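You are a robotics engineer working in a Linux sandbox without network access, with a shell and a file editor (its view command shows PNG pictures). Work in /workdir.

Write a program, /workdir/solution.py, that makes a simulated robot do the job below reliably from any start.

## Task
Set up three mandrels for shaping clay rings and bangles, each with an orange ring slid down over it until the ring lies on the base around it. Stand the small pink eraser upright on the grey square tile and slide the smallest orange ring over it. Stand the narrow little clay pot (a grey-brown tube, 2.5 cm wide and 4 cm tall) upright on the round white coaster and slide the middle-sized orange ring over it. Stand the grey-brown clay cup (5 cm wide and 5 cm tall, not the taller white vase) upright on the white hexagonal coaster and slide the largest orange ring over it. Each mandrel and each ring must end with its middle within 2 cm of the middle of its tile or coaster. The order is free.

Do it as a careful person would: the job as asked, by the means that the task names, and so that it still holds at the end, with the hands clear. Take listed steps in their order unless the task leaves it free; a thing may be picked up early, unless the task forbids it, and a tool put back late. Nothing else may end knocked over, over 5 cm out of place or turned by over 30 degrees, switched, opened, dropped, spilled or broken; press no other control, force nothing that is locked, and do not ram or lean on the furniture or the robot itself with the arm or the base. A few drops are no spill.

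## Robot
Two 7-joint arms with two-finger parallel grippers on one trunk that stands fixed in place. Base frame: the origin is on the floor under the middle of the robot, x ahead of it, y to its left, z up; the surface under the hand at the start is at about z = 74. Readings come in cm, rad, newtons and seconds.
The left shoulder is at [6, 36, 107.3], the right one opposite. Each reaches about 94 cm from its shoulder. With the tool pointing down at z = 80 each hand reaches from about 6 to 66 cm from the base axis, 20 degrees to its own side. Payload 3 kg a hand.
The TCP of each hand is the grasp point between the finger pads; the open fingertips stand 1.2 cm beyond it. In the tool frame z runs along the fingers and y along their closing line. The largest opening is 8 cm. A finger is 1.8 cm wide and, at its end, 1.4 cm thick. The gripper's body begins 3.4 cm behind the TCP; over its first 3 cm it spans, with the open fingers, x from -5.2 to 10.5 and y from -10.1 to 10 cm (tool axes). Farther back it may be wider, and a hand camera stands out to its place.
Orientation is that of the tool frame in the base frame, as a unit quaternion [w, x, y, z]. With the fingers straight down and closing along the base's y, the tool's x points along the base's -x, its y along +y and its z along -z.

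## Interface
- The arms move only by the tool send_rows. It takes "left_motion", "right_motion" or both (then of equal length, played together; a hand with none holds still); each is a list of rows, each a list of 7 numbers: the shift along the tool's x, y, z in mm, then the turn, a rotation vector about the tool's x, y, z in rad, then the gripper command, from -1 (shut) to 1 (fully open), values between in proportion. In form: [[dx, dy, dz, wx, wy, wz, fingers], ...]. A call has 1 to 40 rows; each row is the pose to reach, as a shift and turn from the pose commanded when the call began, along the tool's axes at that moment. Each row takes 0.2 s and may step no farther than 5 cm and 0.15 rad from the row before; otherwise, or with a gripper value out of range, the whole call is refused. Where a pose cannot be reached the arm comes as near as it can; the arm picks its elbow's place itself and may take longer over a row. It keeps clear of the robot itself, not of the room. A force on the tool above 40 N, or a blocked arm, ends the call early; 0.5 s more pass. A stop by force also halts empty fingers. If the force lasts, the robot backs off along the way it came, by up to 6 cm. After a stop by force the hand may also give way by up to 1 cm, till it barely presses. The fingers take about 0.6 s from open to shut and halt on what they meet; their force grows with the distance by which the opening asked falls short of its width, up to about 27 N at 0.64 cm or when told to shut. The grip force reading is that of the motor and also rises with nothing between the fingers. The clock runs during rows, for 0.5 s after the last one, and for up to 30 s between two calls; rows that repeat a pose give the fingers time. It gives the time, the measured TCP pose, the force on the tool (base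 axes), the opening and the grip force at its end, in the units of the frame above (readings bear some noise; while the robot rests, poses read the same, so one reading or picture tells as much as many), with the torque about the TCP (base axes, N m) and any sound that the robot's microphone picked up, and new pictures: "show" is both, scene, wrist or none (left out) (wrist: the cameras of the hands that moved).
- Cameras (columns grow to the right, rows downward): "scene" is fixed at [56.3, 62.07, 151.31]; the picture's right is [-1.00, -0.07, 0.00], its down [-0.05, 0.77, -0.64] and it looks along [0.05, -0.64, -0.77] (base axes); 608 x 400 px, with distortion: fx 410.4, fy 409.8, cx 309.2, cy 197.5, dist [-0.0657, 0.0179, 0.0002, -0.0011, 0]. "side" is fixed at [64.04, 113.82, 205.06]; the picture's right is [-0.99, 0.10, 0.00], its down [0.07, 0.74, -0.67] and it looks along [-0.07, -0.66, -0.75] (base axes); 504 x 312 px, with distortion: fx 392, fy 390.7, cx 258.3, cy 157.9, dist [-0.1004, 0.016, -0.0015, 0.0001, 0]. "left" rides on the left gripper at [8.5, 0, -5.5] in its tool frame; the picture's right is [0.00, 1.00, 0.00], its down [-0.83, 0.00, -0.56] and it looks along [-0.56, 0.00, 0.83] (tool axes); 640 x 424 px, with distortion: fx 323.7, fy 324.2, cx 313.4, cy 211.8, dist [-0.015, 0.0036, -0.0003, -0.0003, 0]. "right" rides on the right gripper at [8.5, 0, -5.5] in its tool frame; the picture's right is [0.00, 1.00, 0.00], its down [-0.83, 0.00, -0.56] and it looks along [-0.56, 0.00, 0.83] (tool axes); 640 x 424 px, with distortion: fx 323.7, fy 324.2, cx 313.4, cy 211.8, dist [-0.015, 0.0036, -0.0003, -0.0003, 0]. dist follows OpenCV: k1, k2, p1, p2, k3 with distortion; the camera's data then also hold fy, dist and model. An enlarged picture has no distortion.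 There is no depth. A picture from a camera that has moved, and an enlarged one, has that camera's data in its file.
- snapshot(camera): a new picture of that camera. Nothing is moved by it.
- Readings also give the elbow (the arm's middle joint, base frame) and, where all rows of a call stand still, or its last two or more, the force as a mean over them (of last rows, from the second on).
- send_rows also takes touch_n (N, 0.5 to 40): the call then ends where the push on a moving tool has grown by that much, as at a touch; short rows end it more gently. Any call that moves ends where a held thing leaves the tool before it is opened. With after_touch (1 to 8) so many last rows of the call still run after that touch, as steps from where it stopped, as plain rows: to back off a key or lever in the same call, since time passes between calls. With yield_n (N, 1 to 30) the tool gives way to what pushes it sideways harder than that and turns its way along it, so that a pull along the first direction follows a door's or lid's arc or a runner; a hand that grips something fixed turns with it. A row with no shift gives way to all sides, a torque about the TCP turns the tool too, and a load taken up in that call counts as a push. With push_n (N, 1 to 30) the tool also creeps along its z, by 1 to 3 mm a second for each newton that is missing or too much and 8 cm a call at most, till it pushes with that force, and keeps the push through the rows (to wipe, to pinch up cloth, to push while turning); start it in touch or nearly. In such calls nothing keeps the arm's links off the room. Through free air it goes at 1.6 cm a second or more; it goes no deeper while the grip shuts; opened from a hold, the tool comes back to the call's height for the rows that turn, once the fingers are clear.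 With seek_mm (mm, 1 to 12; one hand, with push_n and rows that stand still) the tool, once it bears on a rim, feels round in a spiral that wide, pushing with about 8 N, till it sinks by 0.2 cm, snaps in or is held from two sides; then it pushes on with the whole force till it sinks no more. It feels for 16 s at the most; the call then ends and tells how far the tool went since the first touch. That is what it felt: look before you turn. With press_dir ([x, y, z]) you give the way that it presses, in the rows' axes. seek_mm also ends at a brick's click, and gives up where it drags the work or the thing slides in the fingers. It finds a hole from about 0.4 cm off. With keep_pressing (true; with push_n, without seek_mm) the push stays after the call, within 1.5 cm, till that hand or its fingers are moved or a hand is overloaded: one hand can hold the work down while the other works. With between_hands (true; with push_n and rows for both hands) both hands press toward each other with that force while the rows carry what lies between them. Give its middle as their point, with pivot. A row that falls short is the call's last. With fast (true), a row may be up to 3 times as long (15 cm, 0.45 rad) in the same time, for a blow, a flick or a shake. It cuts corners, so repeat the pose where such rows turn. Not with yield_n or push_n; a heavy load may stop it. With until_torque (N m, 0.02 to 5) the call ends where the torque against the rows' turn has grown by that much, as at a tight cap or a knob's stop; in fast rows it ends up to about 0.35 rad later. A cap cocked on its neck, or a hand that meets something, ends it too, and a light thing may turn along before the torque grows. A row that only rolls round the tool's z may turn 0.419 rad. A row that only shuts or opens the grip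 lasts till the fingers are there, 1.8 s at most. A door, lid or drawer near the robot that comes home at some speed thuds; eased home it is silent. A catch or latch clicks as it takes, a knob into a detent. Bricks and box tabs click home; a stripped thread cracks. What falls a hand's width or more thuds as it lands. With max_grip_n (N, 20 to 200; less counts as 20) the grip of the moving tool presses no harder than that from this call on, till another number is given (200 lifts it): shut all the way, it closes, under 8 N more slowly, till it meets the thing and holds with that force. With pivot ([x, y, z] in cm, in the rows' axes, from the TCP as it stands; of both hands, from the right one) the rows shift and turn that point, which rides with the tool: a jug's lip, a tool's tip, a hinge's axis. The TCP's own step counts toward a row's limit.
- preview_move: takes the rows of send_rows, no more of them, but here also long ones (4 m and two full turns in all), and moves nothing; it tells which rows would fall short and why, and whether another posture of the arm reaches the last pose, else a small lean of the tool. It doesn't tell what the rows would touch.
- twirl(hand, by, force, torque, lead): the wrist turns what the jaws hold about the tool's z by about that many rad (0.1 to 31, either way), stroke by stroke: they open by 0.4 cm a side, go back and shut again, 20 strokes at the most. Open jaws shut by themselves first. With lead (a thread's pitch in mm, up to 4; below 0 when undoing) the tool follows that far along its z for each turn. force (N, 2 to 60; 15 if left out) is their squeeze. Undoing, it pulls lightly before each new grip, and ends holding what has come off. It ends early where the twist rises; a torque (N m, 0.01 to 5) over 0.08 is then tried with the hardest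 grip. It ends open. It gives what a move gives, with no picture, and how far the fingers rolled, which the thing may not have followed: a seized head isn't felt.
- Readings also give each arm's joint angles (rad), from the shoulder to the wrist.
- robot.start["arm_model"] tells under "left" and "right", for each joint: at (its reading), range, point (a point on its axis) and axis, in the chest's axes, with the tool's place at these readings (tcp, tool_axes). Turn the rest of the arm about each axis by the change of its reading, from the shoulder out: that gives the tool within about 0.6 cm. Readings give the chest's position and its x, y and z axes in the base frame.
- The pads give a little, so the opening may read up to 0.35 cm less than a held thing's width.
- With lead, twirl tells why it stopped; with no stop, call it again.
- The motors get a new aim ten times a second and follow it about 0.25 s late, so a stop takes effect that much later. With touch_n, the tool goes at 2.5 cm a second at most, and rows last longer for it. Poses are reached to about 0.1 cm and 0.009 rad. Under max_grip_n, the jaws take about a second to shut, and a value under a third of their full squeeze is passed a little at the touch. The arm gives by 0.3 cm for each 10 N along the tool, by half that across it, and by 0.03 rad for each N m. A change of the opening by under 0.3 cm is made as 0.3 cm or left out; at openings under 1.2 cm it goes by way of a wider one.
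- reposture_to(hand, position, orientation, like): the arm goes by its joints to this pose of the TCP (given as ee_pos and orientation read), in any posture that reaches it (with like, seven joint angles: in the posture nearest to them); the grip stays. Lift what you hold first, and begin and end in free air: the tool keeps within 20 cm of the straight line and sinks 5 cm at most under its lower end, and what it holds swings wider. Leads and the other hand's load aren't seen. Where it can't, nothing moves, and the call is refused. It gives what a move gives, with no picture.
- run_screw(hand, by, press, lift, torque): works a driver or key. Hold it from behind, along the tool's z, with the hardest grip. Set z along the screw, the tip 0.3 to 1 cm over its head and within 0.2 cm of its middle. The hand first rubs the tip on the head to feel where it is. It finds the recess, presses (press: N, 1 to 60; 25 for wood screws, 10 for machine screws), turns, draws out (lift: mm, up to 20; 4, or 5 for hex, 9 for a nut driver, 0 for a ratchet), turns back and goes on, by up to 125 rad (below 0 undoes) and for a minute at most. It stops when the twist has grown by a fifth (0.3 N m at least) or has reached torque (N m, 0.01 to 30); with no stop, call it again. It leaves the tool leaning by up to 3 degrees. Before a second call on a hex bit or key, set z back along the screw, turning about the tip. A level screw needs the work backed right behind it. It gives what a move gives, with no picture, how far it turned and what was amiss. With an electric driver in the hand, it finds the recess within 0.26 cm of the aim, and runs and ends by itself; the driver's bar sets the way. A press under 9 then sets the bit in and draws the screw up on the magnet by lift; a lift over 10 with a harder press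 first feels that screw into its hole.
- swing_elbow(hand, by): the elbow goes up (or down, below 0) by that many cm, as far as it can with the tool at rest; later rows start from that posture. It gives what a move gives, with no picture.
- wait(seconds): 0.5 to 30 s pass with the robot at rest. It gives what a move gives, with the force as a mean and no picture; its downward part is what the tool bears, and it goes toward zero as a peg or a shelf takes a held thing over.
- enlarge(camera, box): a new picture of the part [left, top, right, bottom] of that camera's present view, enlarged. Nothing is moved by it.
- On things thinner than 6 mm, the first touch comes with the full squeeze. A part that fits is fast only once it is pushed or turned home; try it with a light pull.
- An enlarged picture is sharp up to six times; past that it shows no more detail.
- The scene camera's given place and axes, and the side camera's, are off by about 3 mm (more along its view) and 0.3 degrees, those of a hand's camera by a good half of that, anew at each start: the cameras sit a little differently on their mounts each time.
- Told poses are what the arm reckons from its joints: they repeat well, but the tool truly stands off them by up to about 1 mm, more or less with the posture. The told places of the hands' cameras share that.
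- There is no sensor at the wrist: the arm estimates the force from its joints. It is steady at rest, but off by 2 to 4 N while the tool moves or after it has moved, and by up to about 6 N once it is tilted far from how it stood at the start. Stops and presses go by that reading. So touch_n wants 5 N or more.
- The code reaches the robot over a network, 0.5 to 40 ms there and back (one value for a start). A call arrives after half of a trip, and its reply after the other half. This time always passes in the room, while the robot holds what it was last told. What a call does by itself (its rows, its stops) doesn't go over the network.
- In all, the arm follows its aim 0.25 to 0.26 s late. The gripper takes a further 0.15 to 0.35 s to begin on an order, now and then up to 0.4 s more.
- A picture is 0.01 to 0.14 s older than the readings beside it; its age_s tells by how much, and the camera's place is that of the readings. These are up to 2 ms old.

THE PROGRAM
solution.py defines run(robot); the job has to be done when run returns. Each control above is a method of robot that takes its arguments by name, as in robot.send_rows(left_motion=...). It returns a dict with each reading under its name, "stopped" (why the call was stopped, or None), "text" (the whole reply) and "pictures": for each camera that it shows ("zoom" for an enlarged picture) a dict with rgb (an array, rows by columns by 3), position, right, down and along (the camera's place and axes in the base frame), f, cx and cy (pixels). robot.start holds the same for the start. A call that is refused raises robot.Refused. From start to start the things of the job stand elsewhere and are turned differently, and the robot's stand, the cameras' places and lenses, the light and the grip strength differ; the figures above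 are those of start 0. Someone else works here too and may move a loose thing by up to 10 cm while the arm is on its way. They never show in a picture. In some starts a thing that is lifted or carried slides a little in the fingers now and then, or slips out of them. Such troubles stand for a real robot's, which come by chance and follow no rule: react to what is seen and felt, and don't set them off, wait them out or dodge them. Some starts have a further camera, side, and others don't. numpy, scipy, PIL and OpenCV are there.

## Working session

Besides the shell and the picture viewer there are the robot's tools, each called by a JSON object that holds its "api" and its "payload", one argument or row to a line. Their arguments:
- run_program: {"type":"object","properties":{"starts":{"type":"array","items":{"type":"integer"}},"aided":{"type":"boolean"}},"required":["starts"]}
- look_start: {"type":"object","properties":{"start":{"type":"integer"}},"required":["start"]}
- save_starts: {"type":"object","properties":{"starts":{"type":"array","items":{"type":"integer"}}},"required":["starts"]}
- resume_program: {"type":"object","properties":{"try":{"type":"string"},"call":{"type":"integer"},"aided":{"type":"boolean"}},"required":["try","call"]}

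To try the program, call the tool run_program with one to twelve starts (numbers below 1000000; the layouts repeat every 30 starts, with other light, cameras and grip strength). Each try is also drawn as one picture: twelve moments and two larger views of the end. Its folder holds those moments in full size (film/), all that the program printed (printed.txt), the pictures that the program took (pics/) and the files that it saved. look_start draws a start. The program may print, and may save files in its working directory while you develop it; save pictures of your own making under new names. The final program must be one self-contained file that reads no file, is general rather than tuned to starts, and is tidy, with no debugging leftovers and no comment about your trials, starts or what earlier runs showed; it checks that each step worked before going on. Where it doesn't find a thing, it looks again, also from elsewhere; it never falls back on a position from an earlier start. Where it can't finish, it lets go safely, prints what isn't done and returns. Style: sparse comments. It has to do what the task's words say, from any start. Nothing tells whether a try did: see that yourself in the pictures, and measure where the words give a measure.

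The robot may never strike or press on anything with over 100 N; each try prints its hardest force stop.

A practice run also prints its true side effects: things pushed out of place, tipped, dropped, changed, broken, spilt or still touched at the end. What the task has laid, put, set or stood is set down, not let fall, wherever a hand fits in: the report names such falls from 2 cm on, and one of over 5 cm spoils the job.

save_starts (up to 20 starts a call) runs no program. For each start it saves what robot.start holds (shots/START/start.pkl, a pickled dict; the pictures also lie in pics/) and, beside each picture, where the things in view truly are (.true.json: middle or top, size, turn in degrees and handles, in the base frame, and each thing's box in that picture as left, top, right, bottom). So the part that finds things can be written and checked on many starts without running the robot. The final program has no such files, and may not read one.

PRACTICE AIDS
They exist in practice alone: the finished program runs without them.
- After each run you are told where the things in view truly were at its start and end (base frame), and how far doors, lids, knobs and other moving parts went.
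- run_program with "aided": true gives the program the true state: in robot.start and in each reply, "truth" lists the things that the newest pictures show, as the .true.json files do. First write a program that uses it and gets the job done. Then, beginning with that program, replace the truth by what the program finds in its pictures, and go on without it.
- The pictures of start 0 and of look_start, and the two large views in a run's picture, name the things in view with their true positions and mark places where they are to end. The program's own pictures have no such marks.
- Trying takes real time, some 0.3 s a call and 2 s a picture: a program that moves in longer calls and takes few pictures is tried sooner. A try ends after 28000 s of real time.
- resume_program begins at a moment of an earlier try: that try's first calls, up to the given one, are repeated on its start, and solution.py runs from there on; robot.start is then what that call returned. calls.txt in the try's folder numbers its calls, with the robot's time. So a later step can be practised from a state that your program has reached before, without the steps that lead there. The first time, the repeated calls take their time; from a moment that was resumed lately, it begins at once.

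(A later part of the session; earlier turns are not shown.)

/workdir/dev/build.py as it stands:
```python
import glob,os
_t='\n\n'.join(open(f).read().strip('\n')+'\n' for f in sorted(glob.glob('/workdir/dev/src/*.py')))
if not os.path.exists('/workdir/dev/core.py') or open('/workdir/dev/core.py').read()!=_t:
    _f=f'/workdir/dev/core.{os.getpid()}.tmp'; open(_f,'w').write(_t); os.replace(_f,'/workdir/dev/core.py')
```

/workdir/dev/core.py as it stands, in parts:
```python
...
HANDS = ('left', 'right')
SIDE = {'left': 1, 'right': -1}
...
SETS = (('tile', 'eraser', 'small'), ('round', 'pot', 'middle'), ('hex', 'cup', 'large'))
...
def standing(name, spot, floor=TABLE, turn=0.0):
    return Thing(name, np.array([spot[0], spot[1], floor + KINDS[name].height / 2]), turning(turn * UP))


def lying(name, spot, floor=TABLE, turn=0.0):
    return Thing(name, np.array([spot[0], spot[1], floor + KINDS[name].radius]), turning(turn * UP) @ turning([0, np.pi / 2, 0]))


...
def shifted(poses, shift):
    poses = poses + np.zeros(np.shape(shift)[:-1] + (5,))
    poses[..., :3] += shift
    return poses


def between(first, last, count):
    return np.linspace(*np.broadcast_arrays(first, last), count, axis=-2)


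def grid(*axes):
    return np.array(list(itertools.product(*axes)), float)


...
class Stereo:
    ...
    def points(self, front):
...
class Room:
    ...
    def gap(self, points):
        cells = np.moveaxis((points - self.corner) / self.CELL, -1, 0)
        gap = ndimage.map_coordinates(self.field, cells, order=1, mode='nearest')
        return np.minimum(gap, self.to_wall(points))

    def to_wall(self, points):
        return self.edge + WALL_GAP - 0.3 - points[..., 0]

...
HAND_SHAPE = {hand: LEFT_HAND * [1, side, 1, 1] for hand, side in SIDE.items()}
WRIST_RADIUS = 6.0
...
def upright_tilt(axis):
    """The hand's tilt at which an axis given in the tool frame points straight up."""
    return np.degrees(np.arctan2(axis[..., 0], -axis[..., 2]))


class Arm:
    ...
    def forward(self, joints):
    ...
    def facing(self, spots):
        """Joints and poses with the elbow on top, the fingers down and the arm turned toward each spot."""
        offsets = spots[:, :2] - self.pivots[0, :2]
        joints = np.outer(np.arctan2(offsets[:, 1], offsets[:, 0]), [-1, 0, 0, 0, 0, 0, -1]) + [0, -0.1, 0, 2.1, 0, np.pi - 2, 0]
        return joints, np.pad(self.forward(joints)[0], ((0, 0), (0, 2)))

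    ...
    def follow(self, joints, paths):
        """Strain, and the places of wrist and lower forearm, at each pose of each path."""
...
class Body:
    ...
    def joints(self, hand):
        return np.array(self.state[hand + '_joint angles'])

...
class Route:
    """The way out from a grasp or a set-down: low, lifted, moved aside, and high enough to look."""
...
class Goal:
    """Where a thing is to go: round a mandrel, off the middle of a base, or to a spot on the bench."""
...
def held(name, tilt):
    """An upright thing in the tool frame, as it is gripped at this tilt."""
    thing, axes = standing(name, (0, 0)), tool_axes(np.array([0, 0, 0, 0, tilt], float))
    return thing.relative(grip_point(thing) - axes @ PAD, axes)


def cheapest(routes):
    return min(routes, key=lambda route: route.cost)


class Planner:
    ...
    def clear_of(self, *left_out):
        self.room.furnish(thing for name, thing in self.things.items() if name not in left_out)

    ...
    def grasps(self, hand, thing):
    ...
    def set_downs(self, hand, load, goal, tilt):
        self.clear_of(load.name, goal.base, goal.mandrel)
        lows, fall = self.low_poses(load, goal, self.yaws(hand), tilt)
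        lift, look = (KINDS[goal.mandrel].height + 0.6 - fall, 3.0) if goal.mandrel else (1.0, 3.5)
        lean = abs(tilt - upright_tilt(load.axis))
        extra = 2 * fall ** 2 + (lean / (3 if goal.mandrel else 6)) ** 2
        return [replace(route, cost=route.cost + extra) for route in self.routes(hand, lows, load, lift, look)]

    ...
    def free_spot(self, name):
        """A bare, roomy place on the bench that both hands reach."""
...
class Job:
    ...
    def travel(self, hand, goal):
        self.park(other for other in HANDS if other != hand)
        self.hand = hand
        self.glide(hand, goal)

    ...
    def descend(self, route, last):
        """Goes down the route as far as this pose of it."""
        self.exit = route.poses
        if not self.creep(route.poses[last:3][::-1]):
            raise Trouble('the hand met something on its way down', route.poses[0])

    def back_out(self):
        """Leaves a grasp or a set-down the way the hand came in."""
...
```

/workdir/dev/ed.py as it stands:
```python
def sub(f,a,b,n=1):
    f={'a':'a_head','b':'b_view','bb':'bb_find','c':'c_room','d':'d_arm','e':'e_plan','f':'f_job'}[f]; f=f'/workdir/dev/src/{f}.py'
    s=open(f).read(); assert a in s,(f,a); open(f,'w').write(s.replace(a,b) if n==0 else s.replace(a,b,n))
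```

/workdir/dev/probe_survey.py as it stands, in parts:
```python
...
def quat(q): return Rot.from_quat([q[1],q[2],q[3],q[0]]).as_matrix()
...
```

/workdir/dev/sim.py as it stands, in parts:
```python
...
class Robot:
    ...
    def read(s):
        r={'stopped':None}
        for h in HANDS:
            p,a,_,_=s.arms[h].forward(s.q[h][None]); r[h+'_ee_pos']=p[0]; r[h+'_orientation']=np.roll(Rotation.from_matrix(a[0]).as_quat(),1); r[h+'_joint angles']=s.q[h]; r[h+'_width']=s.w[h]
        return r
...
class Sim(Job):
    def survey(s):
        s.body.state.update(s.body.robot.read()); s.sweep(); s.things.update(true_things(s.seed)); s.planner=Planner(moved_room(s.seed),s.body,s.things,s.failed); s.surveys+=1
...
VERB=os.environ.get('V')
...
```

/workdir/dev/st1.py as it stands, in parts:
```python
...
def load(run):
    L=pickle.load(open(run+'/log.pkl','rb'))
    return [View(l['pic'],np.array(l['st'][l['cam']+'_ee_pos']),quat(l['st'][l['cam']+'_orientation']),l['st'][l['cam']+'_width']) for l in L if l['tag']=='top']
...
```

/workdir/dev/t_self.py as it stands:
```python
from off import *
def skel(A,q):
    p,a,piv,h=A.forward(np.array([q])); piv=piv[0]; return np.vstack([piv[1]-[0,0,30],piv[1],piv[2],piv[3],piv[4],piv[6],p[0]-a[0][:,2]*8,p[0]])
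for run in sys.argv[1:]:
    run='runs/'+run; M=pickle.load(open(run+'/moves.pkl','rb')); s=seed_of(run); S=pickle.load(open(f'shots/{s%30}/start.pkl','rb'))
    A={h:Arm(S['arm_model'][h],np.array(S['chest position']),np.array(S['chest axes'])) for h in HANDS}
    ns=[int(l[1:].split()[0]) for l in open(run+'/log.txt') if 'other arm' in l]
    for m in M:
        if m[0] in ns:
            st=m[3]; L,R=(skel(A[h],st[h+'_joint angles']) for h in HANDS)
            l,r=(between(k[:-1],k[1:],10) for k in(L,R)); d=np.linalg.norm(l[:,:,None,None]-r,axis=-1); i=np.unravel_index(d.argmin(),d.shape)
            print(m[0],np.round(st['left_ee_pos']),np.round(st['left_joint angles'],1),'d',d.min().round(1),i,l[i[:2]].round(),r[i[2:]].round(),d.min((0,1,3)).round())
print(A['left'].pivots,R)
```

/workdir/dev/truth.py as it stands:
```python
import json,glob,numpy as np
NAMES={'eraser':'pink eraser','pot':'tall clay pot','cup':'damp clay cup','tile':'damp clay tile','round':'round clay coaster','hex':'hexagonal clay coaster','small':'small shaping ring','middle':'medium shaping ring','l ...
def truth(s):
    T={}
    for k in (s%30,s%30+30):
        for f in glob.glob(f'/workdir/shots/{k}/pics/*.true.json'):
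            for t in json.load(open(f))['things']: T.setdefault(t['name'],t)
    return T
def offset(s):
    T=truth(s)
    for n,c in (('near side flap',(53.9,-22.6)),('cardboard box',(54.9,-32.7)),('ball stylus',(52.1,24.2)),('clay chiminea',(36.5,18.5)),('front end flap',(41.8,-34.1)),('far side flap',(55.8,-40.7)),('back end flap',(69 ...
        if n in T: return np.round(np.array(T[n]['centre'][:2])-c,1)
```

```bash
cd /workdir; python3 dev/t_self.py 019_start312 019_start329 019_start315 2>&1 | cut -c1-220; cat dev/off.py | head -40; python3 -c "
import pickle
s=pickle.load(open('shots/0/start.pkl','rb')); print(s['arm_model']['left'])"
```

```text
143 [ 29. -28.  94.] [ 0.8  0.7  0.7  1.6 -0.8  1.2  2. ] d 21.2 (np.int64(4), np.int64(9), np.int64(0), np.int64(8)) [ 26. -29. 104.] [  6. -36. 104.] [21. 21. 35. 32. 41. 41. 40.]
149 [ 27. -32.  93.] [ 0.8  1.2  1.1  0.9 -1.   1.8 -0.1] d 20.6 (np.int64(4), np.int64(8), np.int64(0), np.int64(8)) [ 27. -34. 104.] [  6. -36. 104.] [21. 21. 32. 26. 33. 37. 35.]
158 [ 30. -24.  93.] [-1.6 -0.5  2.8  1.8  0.   0.9  1.7] d 24.8 (np.int64(4), np.int64(6), np.int64(0), np.int64(9)) [ 27. -23. 107.] [  6. -36. 107.] [25. 25. 37. 36. 43. 44. 42.]
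168 [ 27. -28.  93.] [ 0.5  1.5  1.7  1.3 -1.6  2.  -0.2] d 20.1 (np.int64(4), np.int64(9), np.int64(0), np.int64(7)) [ 25. -31. 102.] [  6. -36. 101.] [20. 21. 33. 30. 38. 41. 39.]
101 [ 28. -26.  85.] [ 0.5  1.2  1.3  1.6 -1.5  1.6 -0.6] d 20.0 (np.int64(4), np.int64(9), np.int64(0), np.int64(5)) [ 24. -28.  94.] [  6. -36.  94.] [20. 22. 40. 37. 45. 46. 44.]
102 [ 28. -26.  88.] [ 0.4  1.2  1.3  1.6 -1.4  1.6 -0.7] d 20.1 (np.int64(4), np.int64(9), np.int64(0), np.int64(6)) [ 24. -28.  97.] [  6. -36.  97.] [20. 22. 38. 35. 44. 45. 43.]
85 [ 26. -29.  85.] [ 0.7  0.9  0.8  1.6 -1.   1.1 -1. ] d 18.4 (np.int64(4), np.int64(9), np.int64(0), np.int64(5)) [ 23. -30.  95.] [  6. -36.  94.] [18. 21. 41. 38. 46. 46. 43.]
86 [ 26. -29.  85.] [ 0.5  1.3  1.3  1.5 -1.5  1.6 -0.6] d 18.9 (np.int64(4), np.int64(9), np.int64(0), np.int64(5)) [ 24. -30.  95.] [  6. -36.  94.] [19. 22. 40. 37. 43. 45. 42.]
87 [ 26. -29.  85.] [ 0.5  1.3  1.3  1.5 -1.4  1.5 -0.6] d 18.9 (np.int64(4), np.int64(9), np.int64(0), np.int64(5)) [ 24. -30.  95.] [  6. -36.  94.] [19. 22. 40. 37. 43. 45. 42.]
95 [ 26. -29.  85.] [ 0.7  0.8  0.7  1.7 -1.   0.8 -1.4] d 18.8 (np.int64(4), np.int64(9), np.int64(0), np.int64(5)) [ 23. -28.  95.] [  6. -36.  94.] [19. 22. 42. 40. 47. 47. 44.]
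96 [ 26. -29.  85.] [ 0.7  0.8  0.7  1.7 -1.   0.8 -1.4] d 18.8 (np.int64(4), np.int64(9), np.int64(0), np.int64(5)) [ 23. -28.  95.] [  6. -36.  94.] [19. 22. 42. 40. 47. 47. 44.]
97 [ 26. -29.  85.] [ 0.7  0.8  0.7  1.7 -1.   0.8 -1.4] d 18.8 (np.int64(4), np.int64(9), np.int64(0), np.int64(5)) [ 23. -28.  95.] [  6. -36.  94.] [19. 22. 42. 40. 47. 47. 44.]
98 [ 26. -29.  85.] [ 0.7  0.8  0.7  1.7 -1.   0.8 -1.4] d 18.8 (np.int64(4), np.int64(9), np.int64(0), np.int64(5)) [ 23. -28.  95.] [  6. -36.  94.] [19. 22. 42. 40. 47. 47. 44.]
104 [ 27. -29.  85.] [ 1.4  0.6 -0.1  1.8 -0.5  0.5  1.3] d 19.9 (np.int64(4), np.int64(9), np.int64(0), np.int64(5)) [ 24. -28.  95.] [  6. -36.  94.] [20. 23. 42. 43. 48. 47. 44.]
[[  6.02  36.01 107.29]
 [  6.02  36.01 107.29]
 [  6.21  35.98 138.89]
 [ 14.28  34.24 138.84]
 [ 46.54  27.23 117.56]
 [ 46.54  27.23 117.56]
 [ 55.15  25.36 106.87]] [[  6.   -35.99  77.29]
 [  6.   -35.99 107.29]
 [  0.75 -34.59 138.42]
 [  7.7  -38.81 139.78]
 [ 40.35 -57.65 128.74]
 [ 47.98 -61.93 118.  ]
 [ 47.98 -61.92 116.  ]
 [ 47.95 -61.9  108.  ]]
import sys,os,pickle,time; sys.path.insert(0,'/workdir/dev')
import build
from core import *
import core
from truth import truth,offset,NAMES
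from base import quat
np.set_printoptions(precision=2,suppress=True,linewidth=200)
def mkview(l):
    st=l['st'];h=l['cam']
    return View(l['pic'],l['pic']['position'],0).hide_fingers(np.array(st[h+'_ee_pos']),quat(st[h+'_orientation']),st[h+'_width'])
def true_things(s):
    T=truth(s); return {n:standing(n,T[N]['centre'],turn=np.radians(T[N]['yaw']+45*(n=='tile'))) for n,N in NAMES.items()}
def stereo_of(V,key):
    f=f'/workdir/dev/cache/{key}.pkl'
    if os.path.exists(f):
        S=Stereo.__new__(Stereo); S.views=V; S.heights=[h.astype(np.float32) for h in pickle.load(open(f,'rb'))]
    else:
        S=Stereo(V); pickle.dump([h.astype(np.float32) for h in S.heights],open(f,'wb'))
    return S
def show_room(R,things,s):
    solid=R.clutter==0
    H=np.where(solid.any(-1),(60-solid[...,::-1].argmax(-1))*.5,0)
    im=cv2.applyColorMap(np.clip(H*12+20,0,255).astype(np.uint8),cv2.COLORMAP_TURBO); im[H==0]=0; im[(H==0)&R.flat]=70
    im=cv2.resize(im,None,fx=3,fy=3,interpolation=cv2.INTER_NEAREST)
    px=lambda p:(int((p[1]-R.corner[1])*6+1),int((p[0]-R.corner[0])*6+1))
    for t in things.values(): cv2.circle(im,px(t.centre),int(t.kind.radius*6),(255,255,255),1)
    o=offset(s); a=np.array([.994,.11]);b=np.array([-.11,.994]);p=np.array([54.1,-26.1])+o
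    cv2.polylines(im,[np.array([px(p+a*i*12+b*j*6.7) for i,j in((-1,0),(-1,1),(1,1),(1,0))])],True,(0,0,0),1)
    cv2.putText(im,str(s),(5,20),0,.7,(255,255,255),2); return im
import glob
def truth_things(l):
    out={}
    for n,t in l['truth'].items():
        th=Thing(n,np.array(t['centre'],float),turning(np.radians(t['yaw']+{'tile':45,'hex':HEX0}.get(n,0))*UP))
        if not t.get('held') and t['tilt']<3:
            th.centre[2]=(74 if th.foot<74.4 else 74.7)+th.kind.height/2
        out[n]=th
    return out
HEX0=0
_logs={}
{'at': [0.10437, -0.40387, 0.12671, 2.60543, 0.06196, 0.93689, 0.18431], 'range': [[-2.86234, 2.86234], [-1.72788, 1.72788], [-2.86234, 2.86234], [0.10472, 3.03687], [-2.86234, 2.86234], [-0.57596, 3.12414], [-3.64774, 2.07694]], 'point': [[6.0, 36.0, 0.0], [6.0, 36.0, 0.0], [-6.35, 37.29, 29.06], [1.03, 35.47, 32.27], [36.16, 28.4, 16.2], [36.16, 28.4, 16.2], [44.82, 26.78, 5.51]], 'axis': [[0.0, 0.0, -1.0], [0.1042, 0.9946, 0.0], [0.3908, -0.0409, -0.9196], [0.2189, 0.9745, 0.0496], [-0.7926, 0.1479, 0.5915], [0.1833, 0.9831, -0.0002], [-0.0009, 0.0004, 1.0]], 'slides': [False, False, False, False, False, False, False], 'tcp': [44.83, 26.78, -4.49], 'tool_axes': [[-1.0, 0.0, -0.0009], [0.0, 1.0, -0.0004], [0.0009, -0.0004, -1.0]]}
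```

```bash
cd /workdir; cat > dev/t_self2.py <<'E'
from off import *
for run in sorted(glob.glob('runs/01[1-9]_*')):
    if not os.path.exists(run+'/moves.pkl'): continue
    M=pickle.load(open(run+'/moves.pkl','rb'))
    ns={int(l[1:].split()[0]):re.findall(r'would meet[^;]*',l)[0] for l in open(run+'/log.txt') if 'would meet' in l} if (re:=__import__('re')) else 0
    best={}
    for m in M:
        st=m[3]
        for h in HANDS:
            o=np.array(st[h+'_ee_pos']); R=quat(st[h+'_orientation']); S=HAND_SHAPE[h]; P=o+S[:,:3]@R.T
            for who,y in(('other',-36*SIDE[h]),('own',36*SIDE[h])):
                d=np.hypot(P[:,0]-6,P[:,1]-y)-S[:,3]; i=d.argmin()
                if m[0] in ns and h=='left' and who=='other': print(run[5:],m[0],ns[m[0]],o.round(),d.min().round(1),P[i].round(),S[i].round(1))
                elif m[0] not in ns and d.min()<best.get(who,[99])[0]: best[who]=(d.min().round(1),m[0],h,P[i].round())
    print(run[5:],'closest ok',best)
E
python3 dev/t_self2.py | sed 's/np.float64//g; s/array//g' | cut -c1-200
```

```text
011_start67 closest ok {'other': ((60.0), 7, 'left', ([ 57.,  -4., 108.])), 'own': ((30.9), 33, 'right', ([ 38., -46., 107.]))}
011_start68 closest ok {'other': ((37.8), 146, 'left', ([29., -6., 83.])), 'own': ((27.2), 108, 'left', ([29., 21., 81.]))}
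011_start71 closest ok {'other': ((25.1), 158, 'left', ([ 24., -18.,  86.])), 'own': ((29.7), 72, 'right', ([ 36., -41., 107.]))}
011_start85 closest ok {'other': ((39.6), 162, 'right', ([36.,  9., 85.])), 'own': ((21.9), 142, 'right', ([ 28., -36., 117.]))}
014_start31 closest ok {'other': ((25.2), 103, 'left', ([ 25., -18.,  89.])), 'own': ((27.8), 84, 'right', ([ 34., -43., 104.]))}
014_start34 closest ok {'other': ((22.7), 33, 'left', ([ 26., -25.,  86.])), 'own': ((29.3), 32, 'left', ([35., 24., 98.]))}
014_start35 closest ok {'other': ((22.1), 68, 'right', ([24., 23., 92.])), 'own': ((27.5), 157, 'left', ([34., 38., 98.]))}
014_start40 closest ok {'other': ((14.3), 99, 'left', ([ 20., -30.,  90.])), 'own': ((27.9), 219, 'left', ([34., 43., 93.]))}
017_start308 closest ok {'other': ((29.3), 73, 'left', ([ 26., -14.,  89.])), 'own': ((27.2), 43, 'left', ([31., 24., 93.]))}
017_start311 closest ok {'other': ((25.1), 84, 'left', ([ 24., -18.,  83.])), 'own': ((29.3), 141, 'left', ([ 35.,  41., 113.]))}
017_start317 closest ok {'other': ((22.4), 80, 'left', ([ 31., -26., 110.])), 'own': ((31.9), 35, 'left', ([ 38.,  34., 110.]))}
017_start325 closest ok {'other': ((23.3), 85, 'left', ([ 26., -23.,  86.])), 'own': ((23.2), 200, 'right', ([ 30., -33., 115.]))}
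019_start305 closest ok {'other': ((13.9), 117, 'right', ([ 23.,  29., 101.])), 'own': ((29.9), 1, 'left', ([ 36.,  34., 114.]))}
019_start307 closest ok {'other': ((33.9), 224, 'right', ([ 40.,  29., 117.])), 'own': ((25.9), 143, 'right', ([ 36., -34., 109.]))}
019_start312 143 would meet the other arm [ 29. -28.  94.] 11.9 [ 21. -31. 119.] [  0.    0.  -26.    4.4]
019_start312 149 would meet the other arm [ 27. -32.  93.] 10.8 [ 17. -33. 102.] [ 0.  -9.7 -9.6  0.5]
019_start312 158 would meet the other arm [ 30. -24.  93.] 14.8 [ 20. -29.  98.] [10.2  0.8 -6.5  0.5]
019_start312 168 would meet the other arm [ 27. -28.  93.] 12.2 [ 23. -35. 117.] [  0.    0.  -26.    4.4]
019_start312 closest ok {'other': ((10.9), 148, 'left', ([ 17., -33., 102.])), 'own': ((14.5), 330, 'left', ([20., 40., 84.]))}
019_start313 closest ok {'other': ((15.9), 152, 'left', ([ 24., -27., 119.])), 'own': ((29.6), 8, 'right', ([ 36., -34., 114.]))}
019_start315 85 would meet the other arm [ 26. -29.  85.] 9.8 [ 19. -30. 110.] [  0.    0.  -26.    4.4]
019_start315 86 would meet the other arm [ 26. -29.  85.] 11.0 [ 21. -32. 110.] [  0.    0.  -26.    4.4]
019_start315 87 would meet the other arm [ 26. -29.  85.] 10.9 [ 21. -32. 110.] [  0.    0.  -26.    4.4]
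019_start315 95 would meet the other arm [ 26. -29.  85.] 11.2 [ 19. -27. 110.] [  0.    0.  -26.    4.4]
019_start315 96 would meet the other arm [ 26. -29.  85.] 11.1 [ 19. -27. 110.] [  0.    0.  -26.    4.4]
019_start315 97 would meet the other arm [ 26. -29.  85.] 11.1 [ 19. -27. 110.] [  0.    0.  -26.    4.4]
019_start315 98 would meet the other arm [ 26. -29.  85.] 11.1 [ 19. -27. 110.] [  0.    0.  -26.    4.4]
019_start315 104 would meet the other arm [ 27. -29.  85.] 12.1 [ 19. -25. 109.] [  0.    0.  -26.    4.4]
019_start315 closest ok {'other': ((11.3), 84, 'left', ([ 21., -31., 110.])), 'own': ((11.4), 120, 'right', ([ 18., -35., 107.]))}
019_start324 closest ok {'other': ((17.9), 89, 'left', ([ 23., -25.,  96.])), 'own': ((25.1), 1, 'left', ([ 32.,  34., 114.]))}
019_start329 101 would meet the other arm [ 28. -26.  85.] 9.6 [ 19. -31. 109.] [  0.    0.  -26.    4.4]
019_start329 102 would meet the other arm [ 28. -26.  88.] 9.6 [ 19. -31. 112.] [  0.    0.  -26.    4.4]
019_start329 closest ok {'other': ((9.5), 100, 'left', ([ 19., -31., 109.])), 'own': ((26.4), 39, 'right', ([ 30., -23., 112.]))}
```

```bash
cd /workdir; python3 - <<'E'
import sys; sys.path.insert(0,'dev')
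from ed import sub
sub('a',"WALL_GAP = 5.0\n","WALL_GAP = 5.0\nSHOULDER = (6.0, 36.0)\n")
sub('c',"""        return np.minimum(gap, self.to_wall(points))
""","""        return np.minimum(np.minimum(gap, self.to_wall(points)), self.to_shoulders(points))

    @staticmethod
    def to_shoulders(points):
        return np.hypot(points[..., 0] - SHOULDER[0], abs(points[..., 1]) - SHOULDER[1]) - 12.5
""")
sub('e',"""        path = paths[(costs + 3 * strain.mean(1) + 4 * strain.max(1)).argmin()]""","""        costs += 20 * np.maximum(radii + 1 - self.room.to_shoulders(points), 0).max(-1).sum(1)
        path = paths[(costs + 3 * strain.mean(1) + 4 * strain.max(1)).argmin()]""")
E
cat > dev/stress.py <<'E'
from sim import *
def pool(J,seed):
    f=f'/workdir/dev/cache/pool{seed}.pkl'
    if os.path.exists(f) and not os.environ.get('NEW'): return [(Route(*r),n,t) for r,n,t in pickle.load(open(f,'rb'))]
    P=J.planner; T=J.things; out=[]
    for h in HANDS:
        for b,m,r in SETS:
            for n in(m,r):
                out+=[(g,n,g.poses[0,4]) for g in P.grasps(h,T[n])]
            spot=P.free_spot(r).spot
            out+=[(g,r,g.poses[0,4]) for g in P.grasps(h,standing(r,spot))]
            out+=[(g,m,g.poses[0,4]) for g in P.grasps(h,lying(m,spot,turn=np.random.rand()*6))]
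            after=Planner(P.room,P.body,{**T,m:standing(m,T[b].centre,T[b].top)},[])
            for t in P.TILTS:
                out.append((cheapest(after.set_downs(h,held(r,t),Goal(b,m),t-3)),r,t))
    out=[o for o in out if o[0].cost<16]
    pickle.dump([((r.hand,r.poses,r.cost),n,t) for r,n,t in out],open(f,'wb')); return out
def stress(seed,N):
    R=Robot(seed); J=Sim(R); R.job=J; J.seed=seed; J.order=[]; J.edge=70+offset(seed)[0]; J.survey(); Pl=pool(J,seed); rng=np.random.default_rng(seed); bad=0; tight=0; t0=R.t; c0=time.time(); zs=[]
    w=np.array([1+3*(abs(r.poses[0,4])>28) for r,n,t in Pl],float); last=None
    for i in range(N):
        ww=w*np.array([1 if r.hand==J.hand else .15 for r,n,t in Pl]); r,n,t=Pl[rng.choice(len(Pl),p=ww/ww.sum())]
        J.load=held(n,t) if r.hand==J.hand and i%2 and last is not None else None; k=len(R.rec); J.body.asked[r.hand]=3. if J.load else 6.; msg=''
        try:
            J.travel(r.hand,r.poses[3]); J.descend(r,0); J.exit=r.poses[:3 if not i%2 else 4]; J.back_out()
        except Trouble as e: msg=str(e)
        Q=np.vstack([x[4] for x in R.rec[k:] if x[0]==r.hand]); A=R.arms[r.hand]; L=A.limits; sl=np.minimum(Q-L[:,0],L[:,1]-Q); p,a,piv,_=A.forward(Q)
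        J.planner.clear_of(); g=J.planner.room.gap(piv[:,4]).min()-WRIST_RADIUS; el=piv[:,3,2].min()
        if J.load: zs.append(p[:,2].max())
        if sl.min()<0.0 or g<0 or el<105 or msg:
            bad+=1
            if VERB: print(seed,i,r.hand,last is not None and last.round(),'->',r.poses[0].round(),f'cost {r.cost:.0f} slack {sl.min():.2f} j{sl.min(0).argmin()+1} wrist {g:.1f} elbow {el:.0f}',Q[0],Q[-1],msg)
            for h in HANDS: R.q[h]=R.arms[h].facing(np.array([[45,40*SIDE[h]]]))[0][0]
            J.body.state.update(R.read()); J.body.yaw=dict.fromkeys(HANDS,0.); J.exit=None; last=None
        else: last=r.poses[0]; tight+=sl.min()<.1
    print(seed,'pool',len(Pl),'bad',bad,'tight',tight,'of',N,f'sim {(R.t-t0)/N:.0f}s cpu {(time.time()-c0)/N:.1f} high carries {np.mean(np.array(zs)>98):.2f} mean top {np.mean(zs):.1f}',flush=True)
for s in sys.argv[2:]: stress(int(s),int(sys.argv[1]))
E
python3 dev/build.py; (V=1 python3 dev/stress.py 60 12 8 17 > /tmp/a.txt 2>&1 & V=1 python3 dev/stress.py 60 29 13 5 > /tmp/b.txt 2>&1; wait); cat /tmp/a.txt /tmp/b.txt | sed 's/  */ /g' | cut -c1-250
```

```text
12 20 right [ 61. 10. 76. -10. -24.] -> [ 48. 0. 77. 70. -33.] cost 3 slack 0.09 j6 wrist -3.5 elbow 117 [ 1.29 0.87 -0.58 1.68 0.12 0.49 1.01] [ 0.37 0.61 0.06 2.24 -1.28 -0.39 0.53] 
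12 pool 172 bad 1 tight 1 of 60 sim 12s cpu 0.2 high carries 0.00 mean top 83.5
8 37 left [ 53. 11. 77. -50. -33.] -> [ 47. 0. 76. -50. 0.] cost 0 slack -0.69 j7 wrist 4.4 elbow 119 [-0.33 0.64 0.63 2.18 -2.41 -0.01 1.66] [ 0.91 0.84 -0.31 1.48 -2.84 -0.87 2.77] 
8 pool 197 bad 1 tight 1 of 60 sim 12s cpu 0.2 high carries 0.00 mean top 83.7
17 pool 186 bad 0 tight 0 of 60 sim 12s cpu 0.2 high carries 0.04 mean top 85.6
29 27 right [ 53. 0. 77. 70. -37.] -> [ 53. 0. 77. 70. -37.] cost 3 slack 0.03 j6 wrist -4.0 elbow 119 [-0.11 0.74 0.67 2.35 -0.24 -0.26 -0.66] [ 0.16 0.67 0.23 1.99 -1.78 -0.36 0.96] 
29 pool 168 bad 1 tight 0 of 60 sim 12s cpu 0.2 high carries 0.00 mean top 83.7
13 3 left [ 66. -4. 77. 10. -37.] -> [ 44. 7. 77. -90. -30.] cost 2 slack -0.02 j6 wrist 6.1 elbow 126 [ 0.83 0.73 -0.25 1.75 -0.95 0.35 1.66] [ 0.38 0.53 -0.08 2.17 -1.98 -0.59 0.84] 
13 51 right [ 66. -4. 77. -10. -33.] -> [ 44. -4. 77. 90. -38.] cost 3 slack -0.00 j6 wrist -5.7 elbow 123 [ 1.12 0.77 -0.61 2.06 -0.05 -0.01 0.86] [ 0.06 0.62 0.26 2.17 -1.9 -0.52 0.67] 
13 pool 187 bad 2 tight 0 of 60 sim 13s cpu 0.2 high carries 0.00 mean top 85.5
5 3 left [ 31. -11. 78. -40. 12.] -> [ 43. -5. 76. -80. -34.] cost 3 slack 0.22 j6 wrist -0.4 elbow 125 [ 1.11 0.48 -0.04 2.12 0.14 0.74 0.26] [ 0. 0.62 0.6 2.41 -0.7 -0.22 -0.23] 
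5 pool 174 bad 1 tight 2 of 60 sim 11s cpu 0.2 high carries 0.00 mean top 84.6
```

```bash
cd /workdir; cp -r dev/src /tmp/src_before; sed -i 's/J.planner.clear_of(); g=J.planner.room.gap(piv\[:,4\]).min()-WRIST_RADIUS;/J.planner.clear_of(); RM=J.planner.room; g=np.minimum(RM.to_wall(piv[:,4]),RM.field[RM.index(piv[:,4])]).min()-WRIST_RADIUS; q5.append(abs(Q[:,4]).max()); q3.append(abs(Q[:,2]).max());/; s/zs=\[\]/zs=[]; q5=[]; q3=[]/; s/mean top {np.mean(zs):.1f}/mean top {np.mean(zs):.1f} q5 {np.percentile(q5,[90,97,100])} q3 {np.percentile(q3,[90,97,100])} rep {R.nrep\/N:.1f}/' dev/stress.py
cat > dev/st.sh <<'E'
cd /workdir; python3 dev/build.py; (python3 dev/stress.py ${1:-200} 12 8 17 > /tmp/a.txt 2>&1 & python3 dev/stress.py ${1:-200} 29 13 5 > /tmp/b.txt 2>&1; wait); cat /tmp/a.txt /tmp/b.txt | sed 's/  */ /g' | cut -c1-250
E
time bash dev/st.sh 200
```

```text
12 pool 172 bad 3 tight 1 of 200 sim 12s cpu 0.2 high carries 0.00 mean top 83.7 q5 [1.9 2.03 2.66] q3 [0.72 1. 1.59] rep 0.9
8 pool 197 bad 2 tight 1 of 200 sim 11s cpu 0.2 high carries 0.00 mean top 83.8 q5 [1.99 2.52 2.84] q3 [0.66 0.9 1.07] rep 0.7
17 pool 186 bad 2 tight 1 of 200 sim 12s cpu 0.2 high carries 0.01 mean top 84.8 q5 [1.39 1.55 2.06] q3 [0.78 0.92 1.25] rep 1.0
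29 pool 168 bad 2 tight 2 of 200 sim 11s cpu 0.2 high carries 0.00 mean top 83.7 q5 [1.53 1.9 3.55] q3 [0.7 0.93 1.53] rep 0.8
13 pool 187 bad 4 tight 0 of 200 sim 12s cpu 0.2 high carries 0.00 mean top 84.3 q5 [1.75 1.89 2.18] q3 [0.79 0.96 1.52] rep 0.9
5 pool 174 bad 2 tight 3 of 200 sim 11s cpu 0.2 high carries 0.00 mean top 84.9 q5 [1.7 2.06 2.67] q3 [0.76 0.89 1.63] rep 0.9
real	2m20.606s
user	4m32.637s
sys	0m1.814s
```

```bash
cd /workdir; python3 - <<'E'
import sys; sys.path.insert(0,'dev')
from ed import sub
sub('d',"""            if np.linalg.norm(self.forward((joints + turned) / 2)[0] - place) > 0.5:
""","""            if np.linalg.norm(self.forward((joints + turned) / 2)[0] - place) > 0.5 or abs(turned[0, 4]) > max(abs(best[4]), 1.2):
""")
E
bash dev/st.sh 200
python3 - <<'E'
import sys; sys.path.insert(0,'dev')
from ed import sub
sub('d',"""        slack[..., 3] = np.minimum(slack[..., 3], (joints[..., 3] - 0.6) / 1.5)
""","""        slack[..., 3] = np.minimum(slack[..., 3], (joints[..., 3] - 0.6) / 1.5)
        slack[..., 4] = (slack[..., 4] - 0.5) / 2
""")
sub('e',"""        turns = grid(self.room.edge - np.array([8, 16, 26, 36]), range(-30, 41, 10), (0, 0.5, 1))
        vias = start + np.append(turns[:, 2], 0.5)[:, None] * (goal - start)
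        vias[:-1, :2], vias[:, 2] = turns[:, :2], max(start[2], goal[2])
""","""        spots = np.vstack([grid(self.room.edge - np.array([8, 16, 26, 36]), range(-30, 41, 10)), (start + goal)[:2] / 2])
        turns = [*between(start, goal, 3)[:, 3:], *between(start, goal, 3)[:, 3:] * [1, 0]]
        vias = np.unique([[*spot, max(start[2], goal[2]), *turn] for spot in spots for turn in turns], axis=0)
""")
sub('e',"""        strain = self.body.arms[hand].follow(self.body.joints(hand), paths)[0]
""","""        onward = np.concatenate([paths, between(paths[:, -1], shifted(goal, -6 * UP), 4)], 1)
        strain = self.body.arms[hand].follow(self.body.joints(hand), onward)[0]
""")
E
bash dev/st.sh 200
```

```text
12 pool 172 bad 3 tight 4 of 200 sim 12s cpu 0.2 high carries 0.00 mean top 83.5 q5 [1.85 2. 2.76] q3 [0.82 1.14 1.81] rep 1.0
8 pool 197 bad 2 tight 3 of 200 sim 11s cpu 0.2 high carries 0.00 mean top 83.9 q5 [1.91 2.24 2.73] q3 [0.81 1.1 1.72] rep 0.8
17 pool 186 bad 2 tight 1 of 200 sim 12s cpu 0.2 high carries 0.01 mean top 84.8 q5 [1.35 1.5 2.06] q3 [0.78 0.92 1.25] rep 1.0
29 pool 168 bad 3 tight 1 of 200 sim 11s cpu 0.2 high carries 0.00 mean top 83.7 q5 [1.51 1.89 3.04] q3 [0.7 0.93 1.12] rep 0.7
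13 pool 187 bad 4 tight 0 of 200 sim 12s cpu 0.2 high carries 0.00 mean top 84.4 q5 [1.61 1.89 2.18] q3 [0.79 1.01 1.91] rep 1.0
5 pool 174 bad 2 tight 2 of 200 sim 11s cpu 0.2 high carries 0.00 mean top 84.8 q5 [1.67 2.05 2.67] q3 [0.8 1. 1.62] rep 0.8
12 pool 172 bad 1 tight 1 of 200 sim 12s cpu 0.4 high carries 0.00 mean top 83.6 q5 [1.9 2.04 2.39] q3 [0.75 0.94 1.77] rep 0.9
8 pool 197 bad 2 tight 2 of 200 sim 11s cpu 0.3 high carries 0.00 mean top 83.8 q5 [1.89 2.13 2.75] q3 [0.7 0.93 1.28] rep 0.7
17 pool 186 bad 0 tight 0 of 200 sim 11s cpu 0.3 high carries 0.00 mean top 84.4 q5 [1.26 1.5 1.61] q3 [0.7 0.79 0.84] rep 0.9
29 pool 168 bad 2 tight 1 of 200 sim 11s cpu 0.3 high carries 0.00 mean top 83.7 q5 [1.44 1.89 2.16] q3 [0.7 0.86 0.93] rep 0.7
13 pool 187 bad 1 tight 0 of 200 sim 12s cpu 0.3 high carries 0.00 mean top 84.1 q5 [1.57 1.87 2.18] q3 [0.73 0.9 1.22] rep 1.0
5 pool 174 bad 3 tight 0 of 200 sim 12s cpu 0.3 high carries 0.00 mean top 84.6 q5 [1.63 1.97 2.15] q3 [0.72 0.91 1.63] rep 0.9
```

```bash
cd /workdir; V=1 bash dev/st.sh 200 | grep -v pool
```

```text
12 59 left [ 40. -6. 77. 157. 44.] -> [ 48. 1. 77. -80. -27.] cost 2 slack -0.82 j6 wrist 7.4 elbow 120 [-1.45 0.8 1.5 1.71 2.33 -1.4 -3.04] [-0.28 1.01 1.21 1.95 1.97 -0.61 -3.06] 
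8 43 left [ 63. 10. 77. 140. 31.] -> [ 45. 1. 77. -206. 50.] cost 9 slack 0.19 j4 wrist 13.5 elbow 138 [-0.15 -0.2 -0.37 2.26 -0.08 1.07 -0.59] [-0.33 0. 1.1 2.81 0.56 -0.32 -3.41] an arm fell short
8 160 left [46. 1. 76. 50. 24.] -> [ 46. 1. 77. -206. 44.] cost 7 slack 0.26 j6 wrist 13.5 elbow 138 [-0.54 -0.19 0. 2.26 0. 1.07 -0.65] [-0.72 -0.37 1.28 2.63 -0.86 -0.31 -1.99] an arm fell short
29 27 right [ 53. 0. 77. 70. -37.] -> [ 53. 0. 77. 70. -37.] cost 3 slack -0.16 j6 wrist -3.7 elbow 123 [-0.14 0.73 0.68 2.37 -0.25 -0.27 -0.66] [-0.23 0.72 0.65 2.23 -1.03 -0.14 0.04] 
29 93 right [ 66. 10. 76. 0. -34.] -> [ 53. 0. 77. 70. -37.] cost 3 slack 0.11 j6 wrist -4.5 elbow 120 [ 0.85 0.93 -0.23 1.56 -0.77 0.29 1.45] [ 0.26 0.65 0.11 2. -1.68 -0.42 0.9 ] 
13 3 left [ 66. -4. 77. 10. -37.] -> [ 44. 7. 77. -90. -30.] cost 2 slack -0.34 j6 wrist 7.1 elbow 123 [ 1.04 0.78 -0.5 1.77 -0.59 0.28 1.46] [ 1. 0.68 -0.75 2.21 -1.63 -0.92 0.68] 
5 3 left [ 31. -11. 78. -40. 12.] -> [ 43. -5. 76. -80. -34.] cost 3 slack 0.22 j6 wrist -0.3 elbow 125 [1.06 0.48 0. 2.12 0.11 0.74 0.28] [ 0.01 0.62 0.6 2.41 -0.7 -0.22 -0.23] 
5 5 left [ 68. 10. 76. 20. -30.] -> [ 53. 1. 77. -60. -37.] cost 3 slack -0.10 j6 wrist 5.0 elbow 123 [ 0.47 0.74 -0.09 1.85 -1.06 0.33 1.74] [ 0.71 0.62 -0.35 2.17 -1.23 -0.56 0.77] 
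5 72 left [44. -7. 77. 92. 56.] -> [ 53. 1. 77. -60. -37.] cost 3 slack 0.15 j6 wrist -0.6 elbow 124 [0.44 0.46 0.29 2.23 1.77 0.62 0.54] [ 0.08 0.66 0.42 2.34 -0.43 -0.36 -0.25] 
```

```bash
cd /workdir; python3 - <<'E'
s=open('dev/stress.py').read()
s=s.replace("            for h in HANDS: R.q[h]=","""            if os.environ.get('I')==str(i):
                for q,pp,aa,pv in list(zip(Q,p,a,piv))[::2]: print(pp.round(),round(np.degrees(np.arctan2(-aa[0,1],aa[1,1]))),round(upright_tilt(aa[2])),q,pv[4].round(),RM.gap(pv[4:5]).round(1))
                return
            for h in HANDS: R.q[h]=""")
open('dev/stress.py','w').write(s)
E
I=27 python3 dev/stress.py 200 29 & I=3 python3 dev/stress.py 200 13 > /tmp/b.txt; wait; cat /tmp/b.txt
```

```text
[51.  0. 81.] 70 -37 [-0.14  0.73  0.68  2.37 -0.25 -0.27 -0.66] [ 40. -15.  93.] [8.2]
[47.  0. 79.] 70 -37 [-0.06  0.73  0.63  2.45 -0.21 -0.39 -0.66] [ 36. -15.  92.] [9.1]
[43.  0. 78.] 70 -37 [ 0.01  0.72  0.6   2.54 -0.17 -0.49 -0.66] [ 32. -15.  91.] [11.9]
[39.  0. 78.] 70 -37 [ 0.44  0.62  0.19  2.6  -0.46 -0.65 -0.21] [ 30. -17.  90.] [11.3]
[34.  0. 79.] 70 -37 [ 0.54  0.59  0.18  2.7  -0.34 -0.73 -0.24] [ 26. -17.  90.] [12.9]
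[35.  0. 79.] 70 -37 [ 0.53  0.59  0.18  2.69 -0.35 -0.73 -0.24] [ 26. -17.  90.] [12.9]
[39.  0. 78.] 70 -37 [ 0.43  0.62  0.18  2.59 -0.47 -0.64 -0.21] [ 31. -17.  90.] [11.2]
[43.  0. 78.] 70 -37 [ 0.32  0.65  0.21  2.48 -0.6  -0.55 -0.16] [ 35. -18.  90.] [7.3]
[47.  0. 81.] 70 -37 [ 0.17  0.62  0.31  2.41 -0.75 -0.43 -0.07] [ 39. -18.  92.] [5.3]
[50.  0. 83.] 70 -37 [-0.06  0.63  0.5   2.32 -0.93 -0.27  0.03] [ 44. -18.  95.] [6.9]
[53.  0. 84.] 70 -37 [-0.22  0.72  0.65  2.24 -1.01 -0.14  0.02] [ 46. -18.  95.] [7.5]
[53.  0. 84.] 70 -37 [-0.22  0.72  0.65  2.24 -1.01 -0.14  0.02] [ 46. -18.  95.] [7.5]
[53.  0. 82.] 70 -37 [-0.14  0.74  0.56  2.22 -1.   -0.19  0.03] [ 46. -18.  94.] [5.8]
[53.  0. 81.] 70 -37 [-0.09  0.75  0.51  2.21 -0.99 -0.23  0.03] [ 46. -18.  92.] [4.8]
[53.  0. 80.] 70 -37 [-0.05  0.76  0.47  2.2  -0.98 -0.25  0.02] [ 46. -18.  91.] [3.9]
[53.  0. 78.] 70 -37 [ 0.01  0.8   0.4   2.17 -0.96 -0.29  0.01] [ 46. -18.  90.] [2.7]
[53.  0. 77.] 70 -37 [ 0.06  0.83  0.35  2.15 -0.93 -0.33 -0.01] [ 46. -18.  88.] [2.3]
[53.  0. 78.] 70 -37 [ 0.02  0.8   0.39  2.17 -0.95 -0.3   0.  ] [ 46. -18.  89.] [2.6]
[53.  0. 81.] 70 -37 [-0.08  0.75  0.49  2.2  -1.   -0.24  0.03] [ 47. -18.  92.] [4.5]
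[53.  0. 81.] 70 -37 [-0.1   0.75  0.52  2.21 -1.   -0.22  0.04] [ 47. -18.  93.] [5.]
[53.  0. 84.] 70 -37 [-0.23  0.72  0.65  2.23 -1.03 -0.14  0.04] [ 47. -18.  95.] [7.5]
[66. -4. 85.] 10 -37 [ 1.04  0.78 -0.5   1.77 -0.59  0.28  1.46] [ 52.   2. 101.] [22.8]
[66. -4. 87.] 10 -37 [ 1.04  0.73 -0.49  1.79 -0.59  0.31  1.43] [ 52.   2. 103.] [23.]
[66. -7. 88.] 10 -37 [ 1.06  0.73 -0.47  1.74 -0.57  0.38  1.43] [ 51.  -0. 104.] [23.7]
[ 65. -10.  90.] 10 -37 [ 1.09  0.73 -0.44  1.67 -0.54  0.47  1.42] [ 50.  -4. 106.] [22.1]
[ 64. -14.  92.] 10 -37 [ 0.89  0.7  -0.15  1.56 -0.76  0.64  1.54] [ 50.  -7. 108.] [19.9]
[ 63. -18.  93.] 10 -37 [ 0.93  0.75 -0.13  1.45 -0.73  0.72  1.53] [ 49. -11. 109.] [17.7]
[ 61. -18.  93.] 4 -37 [ 0.93  0.72 -0.11  1.51 -0.75  0.65  1.48] [ 47. -11. 109.] [18.]
[ 59. -15.  92.] -9 -36 [ 0.87  0.59 -0.1   1.77 -0.85  0.41  1.38] [ 47.  -4. 108.] [22.]
[ 57. -12.  90.] -20 -35 [ 0.81  0.53 -0.11  1.93 -0.96  0.19  1.28] [ 47.   1. 106.] [26.1]
[55. -9. 87.] -31 -34 [ 0.8   0.54 -0.17  2.02 -1.1  -0.01  1.25] [ 47.   5. 103.] [24.3]
[53. -6. 85.] -41 -33 [ 0.92  0.6  -0.38  2.05 -1.26 -0.25  1.28] [ 48.   9. 100.] [21.3]
[51. -4. 82.] -51 -33 [ 1.07  0.72 -0.6   2.11 -1.18 -0.52  1.1 ] [48. 13. 97.] [17.3]
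[49. -0. 81.] -63 -32 [ 1.05  0.76 -0.65  2.16 -1.25 -0.69  0.92] [48. 17. 95.] [15.4]
[47.  3. 82.] -75 -31 [ 1.02  0.72 -0.69  2.19 -1.43 -0.8   0.83] [49. 20. 97.] [17.2]
[45.  6. 84.] -87 -30 [ 1.01  0.68 -0.74  2.21 -1.6  -0.9   0.72] [50. 22. 99.] [18.9]
[44.  7. 84.] -90 -30 [ 1.    0.69 -0.75  2.21 -1.63 -0.92  0.68] [50. 23. 99.] [19.]
[44.  7. 83.] -90 -30 [ 0.99  0.71 -0.73  2.21 -1.61 -0.92  0.65] [50. 23. 98.] [18.1]
[44.  7. 81.] -90 -30 [ 0.96  0.75 -0.7   2.21 -1.55 -0.92  0.6 ] [49. 24. 96.] [16.5]
[44.  7. 79.] -90 -30 [ 0.94  0.79 -0.67  2.21 -1.5  -0.92  0.55] [49. 24. 94.] [14.9]
[44.  7. 78.] -90 -30 [ 0.93  0.84 -0.65  2.2  -1.46 -0.92  0.51] [49. 24. 92.] [13.6]
[44.  7. 77.] -90 -30 [ 0.92  0.85 -0.64  2.19 -1.45 -0.92  0.5 ] [49. 24. 91.] [13.2]
[44.  7. 79.] -90 -30 [ 0.93  0.81 -0.66  2.2  -1.48 -0.92  0.53] [49. 24. 93.] [14.2]
[44.  7. 81.] -90 -30 [ 0.96  0.75 -0.7   2.21 -1.56 -0.92  0.6 ] [49. 24. 96.] [16.5]
[44.  7. 84.] -90 -30 [ 1.    0.68 -0.75  2.21 -1.63 -0.92  0.68] [50. 23. 99.] [19.]
```

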